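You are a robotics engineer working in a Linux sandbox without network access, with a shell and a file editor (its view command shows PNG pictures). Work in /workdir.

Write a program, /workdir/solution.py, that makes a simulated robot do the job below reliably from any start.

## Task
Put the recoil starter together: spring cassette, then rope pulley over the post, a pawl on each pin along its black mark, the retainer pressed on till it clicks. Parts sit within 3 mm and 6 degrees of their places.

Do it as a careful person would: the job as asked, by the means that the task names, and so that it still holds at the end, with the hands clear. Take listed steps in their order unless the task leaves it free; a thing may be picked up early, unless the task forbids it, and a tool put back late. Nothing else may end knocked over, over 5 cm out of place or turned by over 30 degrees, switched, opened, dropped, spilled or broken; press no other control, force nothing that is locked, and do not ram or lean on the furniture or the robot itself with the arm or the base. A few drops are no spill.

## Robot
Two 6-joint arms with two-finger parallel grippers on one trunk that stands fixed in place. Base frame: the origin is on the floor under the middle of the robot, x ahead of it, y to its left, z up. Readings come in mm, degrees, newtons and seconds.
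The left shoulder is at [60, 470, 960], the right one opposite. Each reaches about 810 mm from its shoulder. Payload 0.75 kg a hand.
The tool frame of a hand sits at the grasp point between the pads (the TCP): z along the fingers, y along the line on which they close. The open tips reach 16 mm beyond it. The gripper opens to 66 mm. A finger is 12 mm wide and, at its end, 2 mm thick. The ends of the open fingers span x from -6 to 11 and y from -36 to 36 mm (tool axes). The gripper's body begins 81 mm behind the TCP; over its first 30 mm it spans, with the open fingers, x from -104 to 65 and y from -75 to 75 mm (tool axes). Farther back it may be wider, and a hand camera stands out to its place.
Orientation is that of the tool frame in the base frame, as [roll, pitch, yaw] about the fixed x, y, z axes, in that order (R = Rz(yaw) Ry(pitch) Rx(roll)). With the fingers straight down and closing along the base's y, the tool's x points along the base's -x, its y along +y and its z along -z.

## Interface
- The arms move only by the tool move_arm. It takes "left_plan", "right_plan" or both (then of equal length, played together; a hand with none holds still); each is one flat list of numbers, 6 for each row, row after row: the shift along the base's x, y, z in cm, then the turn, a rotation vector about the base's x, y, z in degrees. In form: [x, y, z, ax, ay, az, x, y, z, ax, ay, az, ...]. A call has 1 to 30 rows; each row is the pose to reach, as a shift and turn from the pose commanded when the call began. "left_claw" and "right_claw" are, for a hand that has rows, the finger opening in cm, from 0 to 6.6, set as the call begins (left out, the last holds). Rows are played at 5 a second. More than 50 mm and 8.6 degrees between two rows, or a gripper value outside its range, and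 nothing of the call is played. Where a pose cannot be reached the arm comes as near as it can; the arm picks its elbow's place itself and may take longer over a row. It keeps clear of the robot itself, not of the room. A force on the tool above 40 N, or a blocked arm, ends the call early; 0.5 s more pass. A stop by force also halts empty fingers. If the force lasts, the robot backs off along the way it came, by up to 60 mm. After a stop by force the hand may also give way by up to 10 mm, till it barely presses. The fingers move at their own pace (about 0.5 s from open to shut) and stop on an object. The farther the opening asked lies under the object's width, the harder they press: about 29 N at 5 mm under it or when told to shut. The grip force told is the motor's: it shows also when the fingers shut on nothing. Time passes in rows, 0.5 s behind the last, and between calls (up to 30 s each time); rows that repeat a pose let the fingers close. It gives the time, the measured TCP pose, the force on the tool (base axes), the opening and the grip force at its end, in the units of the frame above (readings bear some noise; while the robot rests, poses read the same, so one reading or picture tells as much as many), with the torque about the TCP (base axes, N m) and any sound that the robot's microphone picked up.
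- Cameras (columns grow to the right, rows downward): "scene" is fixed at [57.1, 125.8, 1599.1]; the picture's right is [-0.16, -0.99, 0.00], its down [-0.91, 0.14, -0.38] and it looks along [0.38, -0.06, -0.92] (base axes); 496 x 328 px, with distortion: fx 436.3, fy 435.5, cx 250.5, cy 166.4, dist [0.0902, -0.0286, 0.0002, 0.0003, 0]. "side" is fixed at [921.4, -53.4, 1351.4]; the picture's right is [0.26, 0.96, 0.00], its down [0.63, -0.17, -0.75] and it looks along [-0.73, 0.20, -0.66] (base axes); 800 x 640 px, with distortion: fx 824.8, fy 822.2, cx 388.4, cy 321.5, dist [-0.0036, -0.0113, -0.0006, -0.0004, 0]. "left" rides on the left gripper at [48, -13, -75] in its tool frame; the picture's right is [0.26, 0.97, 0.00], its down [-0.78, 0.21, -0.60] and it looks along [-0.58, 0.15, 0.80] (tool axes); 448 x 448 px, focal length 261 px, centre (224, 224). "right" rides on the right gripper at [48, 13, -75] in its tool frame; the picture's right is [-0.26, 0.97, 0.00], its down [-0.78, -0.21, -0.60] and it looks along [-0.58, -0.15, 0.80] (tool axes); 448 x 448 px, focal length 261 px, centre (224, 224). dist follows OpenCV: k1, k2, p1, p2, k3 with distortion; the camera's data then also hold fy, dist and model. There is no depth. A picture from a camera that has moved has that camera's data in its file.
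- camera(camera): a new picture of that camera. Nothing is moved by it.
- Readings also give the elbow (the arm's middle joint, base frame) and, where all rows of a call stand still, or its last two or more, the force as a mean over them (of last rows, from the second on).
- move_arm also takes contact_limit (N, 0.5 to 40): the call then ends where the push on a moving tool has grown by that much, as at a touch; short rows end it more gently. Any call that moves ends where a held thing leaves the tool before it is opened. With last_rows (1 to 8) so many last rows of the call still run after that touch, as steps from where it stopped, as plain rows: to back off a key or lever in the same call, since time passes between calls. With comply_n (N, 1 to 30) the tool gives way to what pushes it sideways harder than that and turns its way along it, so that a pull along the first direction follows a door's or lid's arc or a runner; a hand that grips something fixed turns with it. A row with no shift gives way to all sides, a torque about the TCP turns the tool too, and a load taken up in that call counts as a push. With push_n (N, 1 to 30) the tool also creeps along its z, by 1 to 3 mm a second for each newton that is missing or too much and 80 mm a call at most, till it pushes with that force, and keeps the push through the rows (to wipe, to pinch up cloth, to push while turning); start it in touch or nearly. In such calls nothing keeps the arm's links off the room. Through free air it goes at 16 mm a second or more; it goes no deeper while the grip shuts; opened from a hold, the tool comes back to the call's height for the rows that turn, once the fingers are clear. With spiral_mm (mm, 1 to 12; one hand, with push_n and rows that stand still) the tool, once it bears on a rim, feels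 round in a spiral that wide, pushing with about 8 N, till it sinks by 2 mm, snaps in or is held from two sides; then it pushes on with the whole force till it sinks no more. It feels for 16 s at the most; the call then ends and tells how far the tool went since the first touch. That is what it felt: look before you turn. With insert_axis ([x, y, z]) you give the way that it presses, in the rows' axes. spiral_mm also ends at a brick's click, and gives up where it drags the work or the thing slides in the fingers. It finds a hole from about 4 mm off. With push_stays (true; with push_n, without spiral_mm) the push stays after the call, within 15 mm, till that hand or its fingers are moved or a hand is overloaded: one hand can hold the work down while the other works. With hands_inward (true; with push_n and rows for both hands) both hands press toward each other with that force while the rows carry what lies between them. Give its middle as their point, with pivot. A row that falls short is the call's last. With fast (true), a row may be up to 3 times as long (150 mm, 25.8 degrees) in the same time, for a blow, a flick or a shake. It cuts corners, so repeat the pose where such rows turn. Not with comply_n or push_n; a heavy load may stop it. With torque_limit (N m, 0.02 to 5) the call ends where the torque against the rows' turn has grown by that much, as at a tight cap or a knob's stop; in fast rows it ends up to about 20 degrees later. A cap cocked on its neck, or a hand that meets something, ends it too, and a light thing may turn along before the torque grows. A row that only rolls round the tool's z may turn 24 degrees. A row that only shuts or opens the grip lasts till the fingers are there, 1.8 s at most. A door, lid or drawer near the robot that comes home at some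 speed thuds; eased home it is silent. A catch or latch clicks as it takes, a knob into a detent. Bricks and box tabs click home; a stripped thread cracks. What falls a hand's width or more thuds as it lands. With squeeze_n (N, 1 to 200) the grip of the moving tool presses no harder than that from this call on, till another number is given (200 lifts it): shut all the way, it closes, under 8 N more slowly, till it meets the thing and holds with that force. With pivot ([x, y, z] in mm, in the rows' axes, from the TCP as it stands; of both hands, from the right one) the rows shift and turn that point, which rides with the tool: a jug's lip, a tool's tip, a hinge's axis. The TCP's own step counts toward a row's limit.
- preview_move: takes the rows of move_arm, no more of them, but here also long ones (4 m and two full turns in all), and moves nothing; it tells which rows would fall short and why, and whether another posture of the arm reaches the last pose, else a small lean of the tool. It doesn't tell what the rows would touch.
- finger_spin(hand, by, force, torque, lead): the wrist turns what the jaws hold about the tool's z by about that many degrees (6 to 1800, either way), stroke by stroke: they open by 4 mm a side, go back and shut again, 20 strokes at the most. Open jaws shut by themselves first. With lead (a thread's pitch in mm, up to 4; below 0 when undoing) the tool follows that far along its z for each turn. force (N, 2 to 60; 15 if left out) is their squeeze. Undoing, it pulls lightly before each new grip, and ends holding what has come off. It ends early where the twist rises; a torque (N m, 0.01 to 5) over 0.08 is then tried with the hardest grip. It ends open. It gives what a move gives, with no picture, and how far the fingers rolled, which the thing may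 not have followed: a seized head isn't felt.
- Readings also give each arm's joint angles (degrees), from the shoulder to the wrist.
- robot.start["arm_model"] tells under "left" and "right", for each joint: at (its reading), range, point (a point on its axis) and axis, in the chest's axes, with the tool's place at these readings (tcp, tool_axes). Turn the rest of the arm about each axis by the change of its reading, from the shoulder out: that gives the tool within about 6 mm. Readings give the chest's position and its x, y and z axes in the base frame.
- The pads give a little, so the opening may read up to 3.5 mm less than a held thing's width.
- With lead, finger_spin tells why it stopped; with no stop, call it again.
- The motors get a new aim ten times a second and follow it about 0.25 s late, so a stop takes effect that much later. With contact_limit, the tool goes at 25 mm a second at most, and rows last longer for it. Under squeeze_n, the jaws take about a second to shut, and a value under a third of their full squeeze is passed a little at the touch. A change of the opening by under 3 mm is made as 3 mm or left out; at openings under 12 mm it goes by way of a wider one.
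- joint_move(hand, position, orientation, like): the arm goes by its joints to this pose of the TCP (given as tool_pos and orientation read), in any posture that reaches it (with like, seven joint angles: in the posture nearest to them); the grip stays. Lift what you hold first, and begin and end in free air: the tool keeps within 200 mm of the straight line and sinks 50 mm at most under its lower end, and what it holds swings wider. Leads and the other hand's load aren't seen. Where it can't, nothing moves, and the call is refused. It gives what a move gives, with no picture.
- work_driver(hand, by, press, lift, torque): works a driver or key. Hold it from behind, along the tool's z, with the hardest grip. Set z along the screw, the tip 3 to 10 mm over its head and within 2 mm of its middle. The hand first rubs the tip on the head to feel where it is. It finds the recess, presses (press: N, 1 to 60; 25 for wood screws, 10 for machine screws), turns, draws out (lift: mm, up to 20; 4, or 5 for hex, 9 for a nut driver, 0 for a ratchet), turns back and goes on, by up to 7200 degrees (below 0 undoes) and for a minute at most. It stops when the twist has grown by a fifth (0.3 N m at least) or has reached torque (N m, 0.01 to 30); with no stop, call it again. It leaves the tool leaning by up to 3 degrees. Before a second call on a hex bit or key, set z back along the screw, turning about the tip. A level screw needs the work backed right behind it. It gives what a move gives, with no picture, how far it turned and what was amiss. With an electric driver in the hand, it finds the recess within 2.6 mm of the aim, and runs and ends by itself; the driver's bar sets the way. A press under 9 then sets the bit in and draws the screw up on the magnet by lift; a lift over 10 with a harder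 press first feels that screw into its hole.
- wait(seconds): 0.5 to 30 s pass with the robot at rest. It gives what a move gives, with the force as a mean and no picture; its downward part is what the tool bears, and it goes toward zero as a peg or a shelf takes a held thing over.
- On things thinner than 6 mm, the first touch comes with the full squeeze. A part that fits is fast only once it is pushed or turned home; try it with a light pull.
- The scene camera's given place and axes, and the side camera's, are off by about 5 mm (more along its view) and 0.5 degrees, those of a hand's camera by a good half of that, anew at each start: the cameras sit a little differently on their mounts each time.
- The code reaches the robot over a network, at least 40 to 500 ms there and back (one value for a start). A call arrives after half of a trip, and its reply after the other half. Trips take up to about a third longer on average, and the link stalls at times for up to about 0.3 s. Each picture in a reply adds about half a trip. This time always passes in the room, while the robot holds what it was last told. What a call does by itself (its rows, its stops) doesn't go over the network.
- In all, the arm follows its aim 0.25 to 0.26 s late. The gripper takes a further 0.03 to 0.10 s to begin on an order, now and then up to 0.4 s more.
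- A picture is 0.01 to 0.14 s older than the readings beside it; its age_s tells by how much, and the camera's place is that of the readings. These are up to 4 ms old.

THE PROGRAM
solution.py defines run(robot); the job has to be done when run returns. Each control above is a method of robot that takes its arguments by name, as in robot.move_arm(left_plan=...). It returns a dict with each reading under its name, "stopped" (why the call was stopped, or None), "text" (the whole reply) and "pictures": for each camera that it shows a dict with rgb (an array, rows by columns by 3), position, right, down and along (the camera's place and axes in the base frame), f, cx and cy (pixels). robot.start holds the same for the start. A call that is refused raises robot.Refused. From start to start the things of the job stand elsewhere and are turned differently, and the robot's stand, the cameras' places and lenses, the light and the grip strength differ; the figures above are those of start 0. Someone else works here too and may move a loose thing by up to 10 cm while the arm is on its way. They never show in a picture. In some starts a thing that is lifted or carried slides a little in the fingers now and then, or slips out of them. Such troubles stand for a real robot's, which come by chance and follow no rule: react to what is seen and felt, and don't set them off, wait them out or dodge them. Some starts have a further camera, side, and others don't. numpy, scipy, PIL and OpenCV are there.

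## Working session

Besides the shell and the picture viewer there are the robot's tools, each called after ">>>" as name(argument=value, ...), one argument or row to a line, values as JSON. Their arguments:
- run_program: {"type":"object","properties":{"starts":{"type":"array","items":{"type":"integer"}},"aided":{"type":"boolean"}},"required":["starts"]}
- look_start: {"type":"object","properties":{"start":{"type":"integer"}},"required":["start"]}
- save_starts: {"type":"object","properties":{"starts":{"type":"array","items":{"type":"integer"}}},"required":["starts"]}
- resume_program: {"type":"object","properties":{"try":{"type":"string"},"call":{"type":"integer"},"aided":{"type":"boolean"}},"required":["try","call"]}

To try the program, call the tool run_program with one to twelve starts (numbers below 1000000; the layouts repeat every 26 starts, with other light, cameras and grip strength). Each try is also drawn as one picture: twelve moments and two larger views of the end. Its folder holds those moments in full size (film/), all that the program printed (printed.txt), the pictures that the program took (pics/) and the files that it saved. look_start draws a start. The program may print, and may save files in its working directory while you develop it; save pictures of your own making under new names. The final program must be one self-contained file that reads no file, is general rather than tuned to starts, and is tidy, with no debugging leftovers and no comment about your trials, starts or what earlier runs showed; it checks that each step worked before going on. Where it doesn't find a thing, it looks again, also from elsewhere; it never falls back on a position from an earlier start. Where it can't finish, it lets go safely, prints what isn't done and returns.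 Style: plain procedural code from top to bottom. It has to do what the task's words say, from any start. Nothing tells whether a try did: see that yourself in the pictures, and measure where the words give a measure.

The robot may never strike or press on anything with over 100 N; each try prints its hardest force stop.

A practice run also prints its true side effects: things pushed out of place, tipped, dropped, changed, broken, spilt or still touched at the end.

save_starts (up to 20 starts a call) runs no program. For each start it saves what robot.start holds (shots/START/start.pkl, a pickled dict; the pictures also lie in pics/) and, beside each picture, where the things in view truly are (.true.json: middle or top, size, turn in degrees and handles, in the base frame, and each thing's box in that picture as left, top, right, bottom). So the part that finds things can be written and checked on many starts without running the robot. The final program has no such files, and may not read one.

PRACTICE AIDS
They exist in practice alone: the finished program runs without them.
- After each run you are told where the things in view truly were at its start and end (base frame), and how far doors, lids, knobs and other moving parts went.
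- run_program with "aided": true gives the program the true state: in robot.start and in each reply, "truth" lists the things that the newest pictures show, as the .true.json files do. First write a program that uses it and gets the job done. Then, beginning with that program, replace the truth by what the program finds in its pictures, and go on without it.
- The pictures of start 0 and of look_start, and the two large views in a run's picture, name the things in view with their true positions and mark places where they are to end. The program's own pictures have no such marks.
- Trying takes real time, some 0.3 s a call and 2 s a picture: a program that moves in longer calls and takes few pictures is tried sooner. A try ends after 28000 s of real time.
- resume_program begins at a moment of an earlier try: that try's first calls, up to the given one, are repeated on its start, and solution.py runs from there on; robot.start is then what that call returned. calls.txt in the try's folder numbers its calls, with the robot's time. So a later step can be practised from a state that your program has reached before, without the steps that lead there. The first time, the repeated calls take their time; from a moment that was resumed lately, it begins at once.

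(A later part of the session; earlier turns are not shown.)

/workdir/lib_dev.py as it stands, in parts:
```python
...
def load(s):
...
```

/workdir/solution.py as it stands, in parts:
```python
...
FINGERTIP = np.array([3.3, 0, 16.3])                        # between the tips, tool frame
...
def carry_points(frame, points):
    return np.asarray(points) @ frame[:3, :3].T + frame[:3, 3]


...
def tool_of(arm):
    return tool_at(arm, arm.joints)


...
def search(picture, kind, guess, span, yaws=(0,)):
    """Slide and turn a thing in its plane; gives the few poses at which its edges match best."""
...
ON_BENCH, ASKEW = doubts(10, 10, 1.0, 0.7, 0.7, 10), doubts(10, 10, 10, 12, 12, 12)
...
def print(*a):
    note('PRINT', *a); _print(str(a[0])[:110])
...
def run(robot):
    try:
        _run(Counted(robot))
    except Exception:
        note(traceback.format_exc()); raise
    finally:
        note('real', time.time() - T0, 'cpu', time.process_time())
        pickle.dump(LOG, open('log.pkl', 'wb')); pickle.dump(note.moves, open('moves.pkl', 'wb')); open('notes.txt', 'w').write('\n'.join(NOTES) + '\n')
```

View /workdir/pics/m.png

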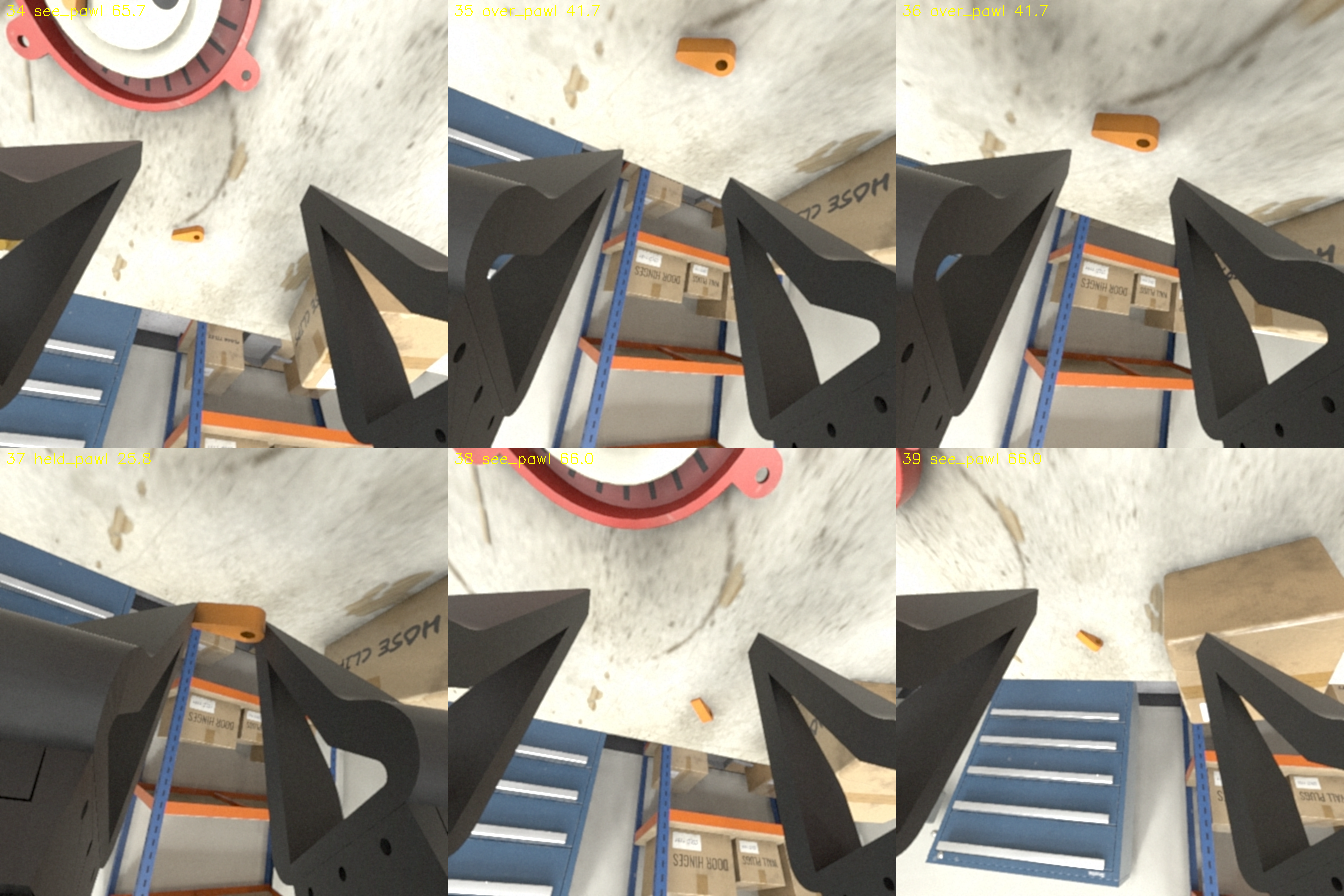

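```bash
cd /workdir && cat > _t.py <<'E'
import glob,re,pickle,numpy as np
from solution import *
from builtins import print
np.set_printoptions(precision=0,suppress=True,linewidth=200)
for f in sorted(glob.glob('runs/*/notes.txt')):
    if int(f.split('/')[1][:3])<45: continue
    L=open(f).read().split('\n')
    if not L[0].startswith('INSTALL cassette call 0') or any('DROP' in l for l in L): continue
    for i,l in enumerate(L):
        if l.startswith('INSTALL'): kind=l.split()[1]
        if l.startswith('PRINT Trouble') and 'left the tool' in l:
            nxt=[l2 for l2 in L[i:] if l2.startswith('INSTALL')][0].split()
            w=pickle.load(open(f.replace('notes.txt',f'w_{nxt[1]}_{nxt[3]}.pkl'),'rb'))
            th=[t for t in w.things if t.kind==kind and t.base is None and t.home is not None]
            if not th: continue
            th=th[-1]; arm=w.arms[0 if 'left' in l.split('stopped')[0] else 1]; p=None
            for l2 in L[i+1:]:
                m2=re.match(r'  sight (\w+) \[(.*?)\] \S+ (\S+) (\S+) \[(.*?)\]',l2)
                if m2 and float(m2[4])>0.78: p=np.array([float(x) for x in m2[5].split()])[:2]; break
                if l2.startswith('  ASKEW') and float(l2.split()[1])>0.72: p=np.array([float(x) for x in re.search(r'\[(.*?)\]',l2)[1].split()])[:2]; break
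                if l2.startswith(('PLAN','RESCUE')): break
            if p is None: continue
            T=tool_of(arm); tip=carry_points(T,FINGERTIP)
            print(f.split('/')[1],kind,'home',th.home[:2,3],'tip',tip-(0,0,702),'landed',p,'moved',round(norm(p-tip[:2])),'in tool xy',(T[:3,:3].T@np.r_[p-tip[:2],0]),'z',(10*T[:3,2]))
E
python _t.py
```

```text
048_start161 pawl home [ 547. -104.] tip [507. -23.  69.] landed [526. -67.] moved 48 in tool xy [ 22. -40. -13.] z [ 3.  4. -9.]
048_start164 pawl home [490. -24.] tip [339.  75.  80.] landed [312. -21.] moved 100 in tool xy [ 92.  18. -35.] z [ 1.  3. -9.]
054_start176 pulley home [287. 138.] tip [366.  52.  81.] landed [355.  64.] moved 16 in tool xy [ 1. 16.  1.] z [ -1.  -1. -10.]
054_start177 pulley home [467. -13.] tip [512. 145. 108.] landed [502.  98.] moved 48 in tool xy [-13. -46.   4.] z [ 3. -2. -9.]
059_start192 cassette home [436.  83.] tip [443.  91.  58.] landed [436.  82.] moved 11 in tool xy [ -1. -11.  -0.] z [  1.  -1. -10.]
059_start194 cassette home [448. 214.] tip [448. 214.  61.] landed [448. 214.] moved 1 in tool xy [-0. -0.  0.] z [  2.   0. -10.]
059_start196 pulley home [363. 215.] tip [370. 216. 171.] landed [364. 214.] moved 7 in tool xy [-4. -5. -2.] z [ 2.  3. -9.]
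059_start199 pulley home [381. 111.] tip [387. 111.  74.] landed [380. 113.] moved 8 in tool xy [ 0. -8. -0.] z [ 1.  3. -9.]
059_start203 pawl home [574.  40.] tip [475. 127.  95.] landed [425. -45.] moved 179 in tool xy [137. -73. -89.] z [ 4.  4. -8.]
059_start203 pawl home [574.  40.] tip [422. -49. 189.] landed [489.  30.] moved 104 in tool xy [-81.  57.  33.] z [ 3.  1. -9.]
061_start208 retainer home [396. 263.] tip [396. 252.  90.] landed [400. 261.] moved 11 in tool xy [6. 8. 1.] z [ -0.   1. -10.]
061_start213 cassette home [415. 289.] tip [423. 289.  67.] landed [417. 288.] moved 6 in tool xy [ 2. -6. -1.] z [  1.  -1. -10.]
061_start214 cassette home [477. 103.] tip [483. 105.  56.] landed [480. 102.] moved 5 in tool xy [ 2. -4. -1.] z [ 4. -1. -9.]
061_start215 pulley home [329.  47.] tip [426. -19.  98.] landed [367.  24.] moved 73 in tool xy [ 1. 73. -1.] z [  1.   1. -10.]
063_start221 cassette home [422. 363.] tip [392. 226.  78.] landed [409. 280.] moved 56 in tool xy [35. 43.  8.] z [ -1.   2. -10.]
063_start221 pawl home [455. -50.] tip [448. -55.  66.] landed [474. -68.] moved 29 in tool xy [-24.  12.  12.] z [ 3. -3. -9.]
063_start221 retainer home [443.  24.] tip [444.  24.  69.] landed [444.  26.] moved 2 in tool xy [ 1.  1. -0.] z [  1.  -1. -10.]
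063_start223 pulley home [260.  71.] tip [254.  75.  72.] landed [252.  63.] moved 12 in tool xy [ -4. -11.  -1.] z [ -2.   1. -10.]
063_start223 pulley home [251.  63.] tip [383. -40.  64.] landed [ 396. -150.] moved 110 in tool xy [107. -12.  23.] z [ -0.  -2. -10.]
063_start225 retainer home [379. -57.] tip [387. -53.  58.] landed [379. -58.] moved 9 in tool xy [-0. -9. -0.] z [ 2. -3. -9.]
063_start229 pawl home [568.  76.] tip [573.  78.  59.] landed [566.  39.] moved 39 in tool xy [-28. -26.   8.] z [ 2. -2. -9.]
065_start244 pulley home [301. 114.] tip [309. 110.  79.] landed [309. 112.] moved 2 in tool xy [ 2.  0. -0.] z [  1.  -2. -10.]
065_start247 pulley home [333. 280.] tip [401. 216.  93.] landed [377. 234.] moved 30 in tool xy [ 28. -10.   3.] z [ -1.   1. -10.]
065_start253 cassette home [594.  39.] tip [593.  41.  57.] landed [595.  37.] moved 4 in tool xy [-2. -4.  2.] z [ 6. -2. -8.]
067_start260 retainer home [395. 263.] tip [404. 264.  61.] landed [398. 262.] moved 6 in tool xy [ 1. -6. -0.] z [  0.   1. -10.]
067_start261 retainer home [ 416. -143.] tip [ 425. -143.   60.] landed [ 418. -140.] moved 7 in tool xy [ 0.  7. -0.] z [  2.   2. -10.]
067_start261 retainer home [ 419. -140.] tip [ 427. -133.   67.] landed [ 421. -138.] moved 8 in tool xy [ 8.  3. -2.] z [  2.   2. -10.]
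067_start262 pawl home [589.  40.] tip [557.  26.  83.] landed [655.  33.] moved 98 in tool xy [-33.  90.  22.] z [ 3. -5. -8.]
067_start265 cassette home [429. 338.] tip [390. 280.  76.] landed [397. 276.] moved 8 in tool xy [0. 8. 0.] z [  1.   2. -10.]
```

```bash
cd /workdir; ls; wc -l src/*.py solution.py; cat src/build.sh; cat drops.txt; cat resume.txt
```

```text
_dry.txt
_e.py
_t.py
a.txt
b.txt
base_dev.py
calib1.py
calib2.py
calib3.py
calib4.py
calib5.py
calib6.py
calib7.py
col_dev.py
d1.txt
d2.txt
d3a.txt
d3b.txt
drops.txt
dry.py
dry2.py
dry3.py
dv.py
e1.py
e2.py
ed.py
errs.pkl
h.txt
lib_dev.py
mont.py
obs6.pkl
old_solution.py
pics
plan_dev.py
q.sh
r.sh
resume.txt
runs
shots
solution.py
src
src_bak1
src_bak2
src_bak3
src_bak4
src_bak5
src_bak6
src_bak7
src_bak8
src_bak9
start0
summary.txt
sv.py
t1.py
t2.py
t_b.py
t_c.py
t_cam.py
t_clut.py
t_d.py
t_e.py
t_find.py
t_find2.py
t_fr.py
t_g.py
t_h.py
t_m.py
t_mask.py
t_mount.py
t_mv.py
t_o.py
t_p.py
t_pin.py
t_s.py
v1.py
v2.py
v3.py
v4.py
v5.py
v6.py
viewlog.py
vis_dev.py
vlog.py
   132 src/a_geo.py
   182 src/b_move.py
   307 src/c_see.py
   122 src/d_find.py
   144 src/e_plan.py
   416 src/f_look.py
   539 src/g_job.py
   108 src/x_exp1.py
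    17 src/x_exp2.py
    15 src/x_exp3.py
    35 src/x_exp4.py
    30 src/x_exp5.py
   110 src/z_dev.py
  1952 solution.py
  4109 total
#!/bin/bash
cd /workdir/src
if [ "$1" = final ]; then cat a_geo.py b_move.py c_see.py d_find.py e_plan.py f_look.py g_job.py | grep -vE '^\s*(note|keep)[(.]' > ../solution.py
else cat a_geo.py b_move.py c_see.py d_find.py e_plan.py f_look.py g_job.py z_dev.py > ../solution.py; fi
python -m pyflakes ../solution.py 2>/dev/null; python -c "import ast;ast.parse(open('../solution.py').read())"; wc -l ../solution.py
056_start189/w_retainer_387.pkl
```

```bash
cd /workdir; cat src/g_job.py
```

```text
# ------------------------------------------------------------------ planning

HOVER = 64.0                # things are carried this high, over the housing's post


def new_grip(shut, opening, width, tilt, risk, misfit=np.eye(4)):
    """A way to hold a part: the tool's pose on it before and after the fingers shut and draw
    it straight, the opening to come with, the width held and a price for its being unsure."""
    return SimpleNamespace(pose=misfit @ shut, shut=shut, opening=opening, width=width, tilt=tilt, risk=risk)


def grips(kind, to_seat=True):
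    """The grips for a part. To be seated, a pawl is held across its head with its inner flank flat on a pad,
    or the finger would not fit in beside the post. Else a leaning hand may also take it askew: its head rolls
    forward along a pad as the fingers draw it straight. Its round ends give the poorest hold.
    The pulley must not come between the camera and the housing."""
    height, opening, width = {"cassette": (1.5, 66, 54.4), "pulley": (14.5, 66, 52.0),
                              "pawl": (3.5, 42, 10.5), "retainer": (7.0, 46, 20.5)}[kind]
    ways = [(0, spin, 0, width, 0) for spin in range(0, 360, 15)]
    if kind == "pawl":
        ways = [(-skew / 22, spin + side * PAWL_TAPER, side * skew, width, (skew / 15) ** 2) for spin in (0, 180)
                for side, skew in ([(-1, 0)] if to_seat else product((-1, 1), (0, 22)))]
    if kind == "pawl" and not to_seat:
        ways += [(7.7, spin + off, 0, 25.7, 9 + (off / 9) ** 2) for spin in (90, 270) for off in range(-14, 15, 7)]
    holds, least = [], -20 if kind == "pulley" and to_seat else -40
    for (along, spin, skew, width, risk), tilt in product(ways, range(least, 55, 5)):
        slant = 5 * np.sin(np.radians(tilt))
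        tips = (slant, 0, max(height, 1 + abs(slant)) if kind == "pawl" else height + abs(slant))
        shut = pose((along, 0, 0), spin) @ pose(tips, 0, 180 - tilt) @ pose(-FINGERTIP)
        if skew == 0 or abs(tilt) >= 20:
            holds.append(new_grip(shut, opening, width, tilt, risk, pose(yaw=skew) @ pose((abs(skew) / 7.5, 0, 0))))
    return holds


def tight_grips(kind):
    """The grips for a part that lies askew or hemmed in, with the fingers only a little open.
    A pawl may be rolled a little between the pads, or be held by its ends from far round its side."""
    rolls = [pose((0, 0, 4.5)) @ from_vector((0, 0, 0, roll, 0, 0)) @ pose((0, 0, -4.5)) for roll in (0, 20, -20)]
    holds = []
    for grip, roll, spare in product(grips(kind, False), rolls[:3 if kind == "pawl" else 1], (8, 14)):
        misfit = roll @ grip.pose @ inv(grip.shut)
        if kind != "pawl" or grip.width < PAWL_LENGTH:
            holds.append(new_grip(grip.shut, min(WIDE_OPEN, grip.width + spare + norm(to_vector(misfit)[3:]) / 4),
                                  grip.width, grip.tilt, grip.risk + lean_of(roll) / 10 + 10 / spare, misfit))
    spins = (80, 90, 100, 260, 270, 280) if kind == "pawl" else ()
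    for spin, tilt, depth, spare in product(spins, range(-70, 45, 5), (0, 1.2, 2.4, 3.6), (8, 14)):
        shut = pose((7.7, 0, 4.5), spin, 180 - tilt) @ pose((0, 0, depth) - FINGERTIP)
        holds.append(new_grip(shut, 26 + spare, 26.0, tilt, 12 - 2 * depth + 10 / spare))
    return holds


def seat_price(world, arm, frame, grip, solids):
    """The cost of holding a part at its seat. The camera judges best from straight above,
    and an outstretched arm is unsteady."""
    elbow = joints_for(arm, raised(frame @ grip.pose, 30))[2]
    return (cost(world, arm, frame @ grip.pose, HAND_POINTS, solids) + ((grip.tilt + 26) / 45) ** 2
            + (max(0, 58 - elbow) / 8) ** 2)


def seat_options(world, arm, thing):
    """For each grip that will do, the easiest seat: price, grip, base and place."""
    solids, options, known = cylinders(others(world, thing)), [], {}
    places = [(base, place, base.pose @ place) for base, place in seats(world, thing.kind)]
    sequel = [0] * len(places)
    if thing.kind == "pulley":
        sequel = [min(50, *(seat_price(world, other, frame @ PINS[0], grip, solids)
                            for other in world.arms for grip in grips("pawl")[::2])) for _, _, frame in places]
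    for grip in grips(thing.kind):
        prices = []
        for (_, _, frame), extra in zip(places, sequel):
            key = tuple(np.round(frame @ grip.pose, 2).ravel())
            if key not in known:
                known[key] = seat_price(world, arm, frame, grip, solids)
            prices.append(known[key] + 2 * extra)
        if min(prices) < np.inf:
            options.append((min(prices) - 2 * min(sequel), grip, *places[np.argmin(prices)][:2]))
    return options


def pick_price(world, arm, thing, grip):
    solids = cylinders(others(world, thing))
    return (cost(world, arm, thing.pose @ grip.pose, hand_points(grip.opening), solids) + grip.risk
            + 0.7 * (not arm.calibrated) + 2 * world.failures * world.chance.random())


def plan_rescue(world, thing):
    """Arm and grip for a part that lies askew, hemmed in or on top of something. The fingers have
    to fit in between what is around it, and should come down level with each other."""
    solids, options = cylinders(others(world, thing)), []
    with_bench = np.vstack([solids, (*thing.pose[:2, 3], 200, BENCH_HEIGHT - 2, -np.inf)])
    faces = [thing.pose @ face for face in FACES[:2 if thing.kind == "pawl" else 1]]
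    for face, arm, grip in product(faces, world.arms, tight_grips(thing.kind)):
        tool = face @ grip.pose
        price = cost(world, arm, tool, HAND_POINTS, solids)
        if price < np.inf:
            gap = min(clearance(world, tool, hand_points(opening), with_bench)
                      for opening in np.linspace(grip.opening, grip.width + 2, 3))
            price += grip.risk + max(0, 2.5 - gap) ** 2 + (tool[2, 1] / 0.2) ** 2 + 2 * (not arm.calibrated)
            if gap > -4:
                options.append((price + 2 * world.failures * world.chance.random(), face, arm, grip))
    if not options:
        raise Failure(f"no hand can get at the {thing.kind}")
    _, thing.pose, arm, grip = min(options, key=lambda option: option[0])
    note('RESCUE', _, arm.side, 'tilt', grip.tilt, 'open', grip.opening, grip.width, 'risk', grip.risk, 'z', (thing.pose @ grip.pose)[:3, 2], 'y', (thing.pose @ grip.pose)[:3, 1], 'gap', clearance(world, thing.pose @ grip.pose, hand_points(grip.opening), with_bench))
    return arm, grip, None, None


def free_spots(world, thing):
    """Spots on the bench with room for a part."""
    bench, solids = known_bench(world), np.vstack([cylinders(others(world, thing)), world.clutter])
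    room = RADIUS[thing.kind] + 28 - 4 * world.failures
    return [spot for spot in GRID[::10, ::10].reshape(-1, 2) if depth_in(bench, spot) > RADIUS[thing.kind] - 15
            and (norm(solids[:, :2] - spot, axis=1) - solids[:, 2]).min() > room]


def resting_place(world, arm):
    """Where an arm can put back what it holds: where that came from, or near there.
    If the hand cannot lean back far enough to lay it flat, it has to topple the rest of the way."""
    thing, grasp = arm.grasp.thing, arm.grasp
    points, solids = hand_points(arm.opening + 16, (thing.kind, grasp.pose)), cylinders(others(world, thing))
    rest = min(0, 35 - np.degrees(np.arcsin(grasp.pose[0, 2])))
    attitude = inv(grasp.pose) @ pose(FINGERTIP, 0, rest) @ pose(-FINGERTIP) @ grasp.pose
    home = thing.home[:2, 3]
    frames = [pose((*spot, BENCH_HEIGHT), yaw_of(thing.home) + turn) @ attitude
              for spot in [home] + sorted(free_spots(world, thing), key=lambda spot: norm(spot - home))[:40]
              for turn in range(0, 360, 30)]
    return min(frames, key=lambda frame: cost(world, arm, frame @ inv(grasp.pose), points, solids)
               + norm(frame[:2, 3] - home) / 30 + norm(to_vector(inv(held_pose(arm)) @ frame)) / 60)


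def plan_relay(world, thing, endings):
    """The easiest way to set a part down where an arm can take it on to its seat, or at least nearer to that arm."""
    solids, spots, best = cylinders(others(world, thing)), free_spots(world, thing), (np.inf,)
    for arm, (finisher, options) in product(world.arms, endings):
        picks = sorted(((pick_price(world, arm, thing, grip), grip) for grip in grips(thing.kind, False)),
                       key=lambda pick: pick[0])[:12]
        options = sorted(options, key=lambda option: option[0])[:12]
        if not options or picks[0][0] + options[0][0] > best[0]:
            continue
        spots.sort(key=lambda spot: max(distance(arm, spot) - 40, distance(finisher, spot), 480)
                   + 0.1 * norm(spot - thing.pose[:2, 3]))
        for (rank, spot), yaw in product(enumerate(spots[:12:2] + spots[12:100:8]), range(0, 360, 20)):
            frame = pose((*spot, BENCH_HEIGHT), yaw)
            first, grip = min(((price + strain(arm, frame @ grip.shut), grip) for price, grip in picks),
                              key=lambda leg: leg[0])
            second, last = min(((option[0] + strain(finisher, frame @ option[1].pose), option[1])
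                                for option in options), key=lambda leg: leg[0])
            if distance(finisher, spot) < distance(finisher, thing.pose[:2, 3]) - 40:
                second = min(second, 30 + distance(finisher, spot) / 20)
            price = first / 2 + second + 0.7 * (not finisher.calibrated) + 0.1 * rank
            if price < best[0] and all(clearance(world, frame @ hold.shut, hand_points(hold.opening), solids) > 10
                                       for hold in (grip, last)):
                best = price, arm, grip, None, frame
    return best


def plan(world, thing):
    """The next move of a part: arm, grip, base and place; without a base, a stop on the bench."""
    if not lies_flat(thing.pose):
        return plan_rescue(world, thing)
    endings = [(arm, seat_options(world, arm, thing)) for arm in world.arms]
    moves = [(price + pick_price(world, arm, thing, grip), arm, grip, base, place)
             for arm, options in endings for price, grip, base, place in options]
    best = min(moves, key=lambda option: option[0], default=(np.inf,))
    easiest = min([option[0] for _, options in endings for option in options], default=np.inf)
    if best[0] > easiest + 6:
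        relay = plan_relay(world, thing, endings)
        note(' direct', best[0], 'relay', relay[0], 'easiest', easiest)
        best = relay if relay[0] + 3 < best[0] else best
    if best[0] == np.inf and world.failures > 1 and easiest < np.inf:
        return plan_rescue(world, thing)
    if best[0] == np.inf:
        raise Failure(f"no arm can bring the {thing.kind} to its seat")
    note('PLAN', thing.kind, best[0], best[1].side, 'tilt', best[2].tilt, 'w', best[2].width, 'relay' if best[3] is None else 'seat', best[4][:2, 3], joints_for(best[1], thing.pose @ best[2].pose))
    return best[1:]


# ------------------------------------------------------------------ handling a part

def held_pose(arm):
    return tool_of(arm) @ arm.grasp.pose


def holding(arm):
    return arm.grasp is not None and abs(arm.opening - arm.grasp.grip.width) < 1 + 0.07 * arm.grasp.grip.width


def rise(arm, height=HOVER):
    """Lift the fingertips, or the underside of what they hold, to a height over the bench."""
    tool = tool_of(arm)
    lowest = held_pose(arm)[2, 3] if arm.grasp else carry_points(tool, FINGERTIP)[2] - 2
    if BENCH_HEIGHT + height - lowest > 3:
        move(arm, raised(tool, BENCH_HEIGHT + height - lowest), step=9)


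def take(world, arm, thing, grip):
    """Come down on a part, looking on the way, grip it and lift it."""
    thing.measured = False
    set_opening(arm, grip.opening)
    travel(world, arm, raised(thing.pose @ grip.pose, max(35, BENCH_HEIGHT + HOVER - thing.pose[2, 3])))
    flat = lies_flat(thing.pose)
    for height, span in ((22, 18), (0, 5)):
        picture = behind(hand_picture(arm), ("post", world.housing.pose))
        keep('over_' + thing.kind, arm, picture)
        guess = raised(thing.pose, BENCH_HEIGHT - thing.pose[2, 3]) if flat else thing.pose
        found, quality = wide_fit(picture, thing.kind, guess, span, ON_BENCH if flat else 3 * ASKEW,
                                  NEAR_YAWS.get(thing.kind, (0,)))
        note('  over', quality, to_vector(inv(thing.pose) @ found), found[2, 3] - BENCH_HEIGHT)
        if quality < SEEN:
            raise Failure(f"the {thing.kind} is not where it was")
        thing.pose = level(found) if flat else found
        goal = thing.pose @ grip.pose
        move(arm, raised(goal, height + 14), raised(goal, height + 2), step=8)
    settle(arm, raised(goal, 2))
    height = lower(arm, goal, FINGERTIP, beyond=0 if flat else 0.7)
    if height > 4:
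        raise Failure(f"the fingers do not get down beside the {thing.kind}")
    if thing.kind == "retainer" and height < -2.2:
        settle(arm, goal, across=1.5, upright=1.5)
    relax(arm)
    note('  grip at', miss(arm, arm.joints, goal, FINGERTIP))
    in_hand = inv(tool_of(arm)) @ goal @ inv(grip.shut)
    in_hand[1, 3] = inv(grip.shut)[1, 3]
    if thing.kind == "pawl":
        in_hand[:3, :3] = inv(grip.shut)[:3, :3]
    for squeeze in (6 if thing.kind == "pawl" else 200, 200):
        set_opening(arm, 0, squeeze_n=squeeze)
        note('  shut', arm.opening, miss(arm, arm.joints, goal, FINGERTIP))
    arm.grasp = SimpleNamespace(thing=thing, pose=in_hand, prior=in_hand, grip=grip)
    if flat or thing.home is None:
        thing.home = thing.pose
        world.stands.append(footprint(thing))
    note('  width', arm.opening)
    if not holding(arm):
        raise Failure(f"the fingers have missed the {thing.kind}")
    rise(arm)
    picture = hand_picture(arm)
    keep('held_' + thing.kind, arm, picture)
    sight_held(arm, picture)


def sight_held(arm, picture):
    """Measure how the part lies in the fingers. It may have slid along the pads, or turned between them."""
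    grasp, tool = arm.grasp, tool_of(arm)
    kind, guess, yaw = grasp.thing.kind, tool @ grasp.prior, bearing(grasp.prior[1, :2]) - 90
    if not holding(arm):
        raise Failure(f"the {kind} has slipped out of the fingers")

    def seek(doubt, slides, drops=(0,), spins=(0,)):
        return best_fit([close_fit(picture, kind, guess, doubt, guess @ pose((*slide * heading(yaw), -drop), spin))
                         for slide, drop, spin in product(slides, drops, spins)])

    found, quality = seek(doubts(2.5, 0.6, 0.7, 1, 1, 12 if kind == "pulley" else 3, yaw=yaw), (0, 2, -2))
    note('  held', quality, to_vector(inv(guess @ pose(yaw=yaw)) @ found @ pose(yaw=yaw)))
    if quality < 0.88:
        slid = seek(doubts(4, 0.6, 3, 1, 6, 12, yaw=yaw), (0, 3, -3, 6, -6), (0, 3, -3, 6),
                    (0, 15, -15) if kind == "pawl" else (0,))
        note('  loose', slid[1], to_vector(inv(guess @ pose(yaw=yaw)) @ slid[0] @ pose(yaw=yaw)))
        if slid[1] > quality + 0.12:
            found, quality = slid
            grasp.prior = inv(tool) @ found
    if quality < CLEAR[kind] - 0.25:
        keep('heldbad_' + kind, arm, picture)
        raise Failure(f"the {kind} lies badly in the fingers")
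    grasp.pose = inv(tool) @ found


def aim(world, arm, base, place):
    """From one picture of both the part and its seat: the tool pose at which it sits."""
    picture, kind = hand_picture(arm), arm.grasp.thing.kind
    keep('aim_' + kind, arm, picture)
    sight_held(arm, picture)
    if kind == "pawl" and abs(yaw_of(arm.grasp.grip.shut @ arm.grasp.pose)) > 9:
        raise Failure("the pawl has turned in the fingers")
    sight_assembly(world, behind(picture, (kind, held_pose(arm))))
    target = base.pose @ place
    if kind != "pawl":
        target = pose(target[:3, 3], yaw_of(held_pose(arm)))
    return target @ inv(arm.grasp.pose)


def release(arm, spread=16.0):
    """Open the fingers by so much and lift them away."""
    thing = arm.grasp.thing
    thing.pose, thing.measured, arm.grasp = level(held_pose(arm)), False, None
    set_opening(arm, min(WIDE_OPEN, arm.opening + spread))
    keep('open_' + thing.kind, arm, hand_picture(arm))
    rise(arm, max(HOVER, thing.pose[2, 3] - BENCH_HEIGHT + 30))
    set_opening(arm, WIDE_OPEN)


def put_down(world, arm, frame):
    """Set the held part on the bench."""
    goal = frame @ inv(arm.grasp.pose)
    travel(world, arm, raised(goal, HOVER))
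    move(arm, raised(goal, 8), step=9)
    lower(arm, goal, arm.grasp.pose[:3, 3], beyond=2)
    relax(arm)
    release(arm)


def roll_to_mark(world, arm, place):
    """The pulley may have turned under the pawl that is held on its pin: roll the hand after it.
    Gives the pawl's height over its seat, as last seen."""
    for tries_left in (2, 1, 0):
        error = miss(arm, arm.joints, aim(world, arm, world.pulley, place), arm.grasp.pose[:3, 3])
        note('  ROLL', -error[5], 'height', -error[2])
        if -error[2] > 3.5 or abs(error[5]) < 2.2 or not tries_left:
            return -error[2]
        send(arm, [arm.command @ pose(yaw=np.clip(error[5], -7, 7) / tool_of(arm)[2, 2])] * 2)


def insert(world, arm, base, place):
    """Line the held part up over its post or pin and let it down; if it catches, try again."""
    kind, entry = arm.grasp.thing.kind, ENTRY[arm.grasp.thing.kind]
    travel(world, arm, raised(base.pose @ place @ inv(arm.grasp.pose), entry + 21))
    goal = aim(world, arm, base, place)
    move(arm, raised(goal, entry + 13), step=6)
    settle(arm, raised(goal, entry + 13), arm.grasp.pose[:3, 3], across=1.2)
    for along, across in ((0, 0), (0, 0), (0.9, 0), (-0.9, 0), (0, 0.9), (0, -0.9), (1.8, 0), (-1.8, 0)):
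        shift = pose(pose(yaw=yaw_of(goal))[:3, :3] @ (along, across, 0))
        for _ in range(4):
            move(arm, raised(shift @ goal, entry + 4), step=3)
            settle(arm, raised(shift @ goal, entry + 4), arm.grasp.pose[:3, 3], across=0.5, upright=1.6)
            goal = aim(world, arm, base, place)
            error = miss(arm, steady_joints(arm), shift @ goal, arm.grasp.pose[:3, 3])
            note('  lined', error)
            if norm(error[:2]) < 1 and norm(error[3:]) < 3:
                break
        height = lower(arm, shift @ goal, arm.grasp.pose[:3, 3], -1.3 if kind == "pawl" else 4, entry)
        note('  LOWERED', kind, height)
        if kind == "pawl" and height < 5:
            height = roll_to_mark(world, arm, place)
        if height < {"pawl": 3.5, "retainer": 5}.get(kind, 2.5):
            return
        move(arm, raised(tool_of(arm), entry + 4 - height), step=4, free=False)
        goal = aim(world, arm, base, place)
    raise Failure(f"the {kind} does not go on")


def pinched_span(tool):
    """From where to where, across the fingers, a pawl reaches in between the pads of a tool on it."""
    rim = teardrop(PAWL_HEAD, PAWL_TIP, PAWL_LENGTH, count=60)[0]
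    x, y, z = (carry_points(inv(tool), [(*point, z) for point in rim for z in (5, 7, 9)]) - FINGERTIP).T
    between = y[(np.abs(x) < 5.4) & (z < 0)]
    return between.min(), between.max()


def plan_pinch(world, pawl):
    """Arm, tool pose on the pulley and opening with which to swing a pawl toward its mark.
    Pads that stand askew to the pawl would twist it against its pin, so that is a last resort."""
    solids, options = cylinders(others(world, pawl)), []
    post = cylinders([SimpleNamespace(kind="post", pose=world.housing.pose)])
    for grip, skew in product(grips("pawl"), (0, 10, -10, 20, -20, 30, -30, 45, -45)):
        ahead = 2.5 + max(grip.pose[0, 2], -5 * grip.pose[0, 2])
        tool = pose((PAWL_LENGTH, 0, 1), skew) @ pose((ahead, 0, 0), PAWL_TAPER) @ grip.pose
        low, high = pinched_span(tool)
        tool = tool @ pose((0, (low + high) / 2, 0))
        for arm, most in product(world.arms, (30, 18, 9)):
            swing = np.clip(off_mark(pawl), -most, most)
            opening = high - low + 2 * (PAWL_LENGTH * abs(np.sin(np.radians(swing))) + 2.5)
            place = pin_of(pawl) @ pose(yaw=off_mark(pawl) - swing) @ tool
            price = seat_price(world, arm, world.pulley.pose @ place @ inv(grip.pose), grip, solids)
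            if price < np.inf:
                gap = clearance(world, world.pulley.pose @ place, hand_points(opening), post)
                price += (4 / gap if gap > 1 else np.inf) + (skew / 7) ** 2 + 2 * arm.parked - abs(swing) / 4
                options.append((price, arm, place, opening))
    best = min(options, key=lambda option: option[0], default=(np.inf,))
    if best[0] == np.inf:
        raise Failure("no arm can get at the pawl's tip")
    note('PINCH', best[0], best[1].side, best[3], 'yaw', yaw_of(inv(pin_of(pawl)) @ best[2]), joints_for(best[1], world.pulley.pose @ best[2]))
    return best[1:]


def turn_to_mark(world, pawl):
    """Swing a pawl round its pin: the fingers close gently on its tip, over the mark's."""
    arm, place, opening = plan_pinch(world, pawl)
    use(world, arm)
    travel(world, arm, raised(world.pulley.pose @ place, 26))
    for height, across in ((16, 1.2), (8, 0.6), (0, 0.5)):
        picture = hand_picture(arm)
        keep('pinch_pawl', arm, picture)
        sight_assembly(world, picture)
        set_opening(arm, opening)
        goal = raised(world.pulley.pose @ place, height)
        move(arm, goal, step=4)
        settle(arm, goal, across=across, upright=1.5)
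    note('  pinch at', to_vector(inv(goal) @ tool_of(arm)))
    set_opening(arm, 0, squeeze_n=6)
    note('  pinched', arm.opening)
    set_opening(arm, opening)
    rise(arm)
    set_opening(arm, WIDE_OPEN)


def inspect_pawls(world):
    """See both pawls on their pins, and give the one that lies farther off its mark."""
    spot, pawls = world.housing.pose[:2, 3], seated(world, "pawl")
    arm = min(world.arms, key=lambda arm: distance(arm, spot) + 150 * arm.parked)
    use(world, arm)
    for turn in (0, 50, -50, 0):
        picture = look_at(world, arm, spot, turn, 20, 85)
        keep('inspect_pawl', arm, picture)
        seen = sight_assembly(world, picture)
        note('  MARKS', len(seen), np.array([off_mark(pawl) for pawl in pawls]))
        if len(seen) == 2:
            return max(pawls, key=lambda pawl: abs(off_mark(pawl)))
        for pawl in pawls:
            if all(pawl is not other for other in seen):
                picture = behind(picture, ("post", world.housing.pose))
                found = sight_pawl(picture, world.pulley.pose @ pin_of(pawl), 2.4, range(-120, 121, 8))
                if found is not None:
                    pawl.place = inv(world.pulley.pose) @ found
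        place_housing(world, world.housing.pose)
    for pawl in pawls:
        if all(pawl is not other for other in seen):
            pawl.base, pawl.measured = None, False
    raise Failure("a pawl is not on its pin")


def align_pawls(world):
    for count in range(12):
        pawl = inspect_pawls(world)
        if abs(off_mark(pawl)) < 2.3 + 0.2 * count:
            return
        turn_to_mark(world, pawl)
    raise Failure("a pawl does not come to lie along its mark")


def press_home(arm):
    """Press the held retainer straight down, harder and harder, until it clicks.
    Each joint is led by as much as it gives under that push."""
    start = backward(arm.side, arm.command)
    lead = -effects(arm, arm.joints, arm.grasp.pose[:3, 3])[2] * GIVE
    commands = [forward(arm.side, start + lead * push) for push in range(0, 70, 5)]
    for count in range(1, len(commands)):
        if arm.clicked or arm.reply[arm.side + "_force"][2] > 32:
            break
        send(arm, [commands[count]] * 2)
        note('  push', count, carry_points(held_pose(arm), (0, 0, 0)), arm.reply[arm.side + '_force'], arm.clicked)
    send(arm, commands[count - 1::-1])
    if not arm.clicked:
        raise Failure("the retainer does not click")


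def check_seat(world, arm, thing, base, place):
    """Look at a part that has been let go, if need be from further sides."""
    for turn in (0, 30, -30):
        picture = look_at(world, arm, world.housing.pose[:2, 3], turn, 20, 85) if turn else hand_picture(arm)
        keep('after_' + thing.kind, arm, picture)
        sight_assembly(world, behind(picture, (thing.kind, thing.pose)))
        if sight_seated(world, picture, thing, base, place):
            return
    raise Failure(f"the {thing.kind} is not to be seen at its place")


# ------------------------------------------------------------------ the job

def recover(world, arm):
    """After a mishap, put back what a hand still holds and lift the hand clear."""
    for thing in world.things[1:]:
        thing.measured = False
    if arm.parked:
        return
    set_opening(arm, 0 if holding(arm) else min(WIDE_OPEN, arm.opening + 16))
    if holding(arm) and arm.grasp.thing.base is None:
        rise(arm)
        if not world.housing.measured:
            survey(world)
        put_down(world, arm, resting_place(world, arm))
    elif holding(arm):
        release(arm)
    elif arm.grasp:
        arm.grasp.thing.pose = pose((*held_pose(arm)[:2, 3], BENCH_HEIGHT))
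    arm.grasp = None
    rise(arm)


def let_go(arm):
    """Set down what a hand holds right where it is."""
    if holding(arm):
        frame = held_pose(arm)
        lower(arm, raised(tool_of(arm), BENCH_HEIGHT - frame[2, 3]), arm.grasp.pose[:3, 3], beyond=2)
        release(arm)
    arm.grasp = None
    rise(arm)


def install(world, kind):
    """Bring a part of this kind to its seat, if need be with stops on the bench."""
    if not world.housing.measured:
        find_housing(world)
    for _ in range(8):
        thing = find(world, kind)
        if thing.base is not None:
            return
        arm, grip, base, place = plan(world, thing)
        if not arm.calibrated:
            calibrate(world, arm)
            continue
        if kind == "retainer" and base is not None:
            align_pawls(world)
        use(world, arm)
        take(world, arm, thing, grip)
        if base is not None:
            break
        put_down(world, arm, resting_place(world, arm) if place is None else place)
    else:
        raise Failure(f"the {kind} cannot be brought within reach")
    arm.clicked = False
    insert(world, arm, base, place)
    if kind == "retainer":
        press_home(arm)
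        thing.base, thing.place = base, place
    if kind != "pawl":
        relax(arm)
    release(arm, 3.3 if kind == "pawl" else 16)
    check_seat(world, arm, thing, base, place)


def to_do(world):
    return [thing.kind for thing in sorted(world.things[1:], key=lambda thing: SEAT[thing.kind]) if thing.base is None]


def run(robot):
    world = new_world(robot)
    for _ in range(40):
        if not to_do(world) or world.failures == 6:
            break
        if attempt(install, world, to_do(world)[0]):
            world.failures = 0
        else:
            world.failures += 1
            for arm in world.arms:
                if not attempt(recover, world, arm):
                    attempt(let_go, arm)
    for arm in world.arms:
        attempt(park, world, arm)
    print("Not done: " + ", ".join(to_do(world)) if to_do(world) else "The starter is assembled.")
```

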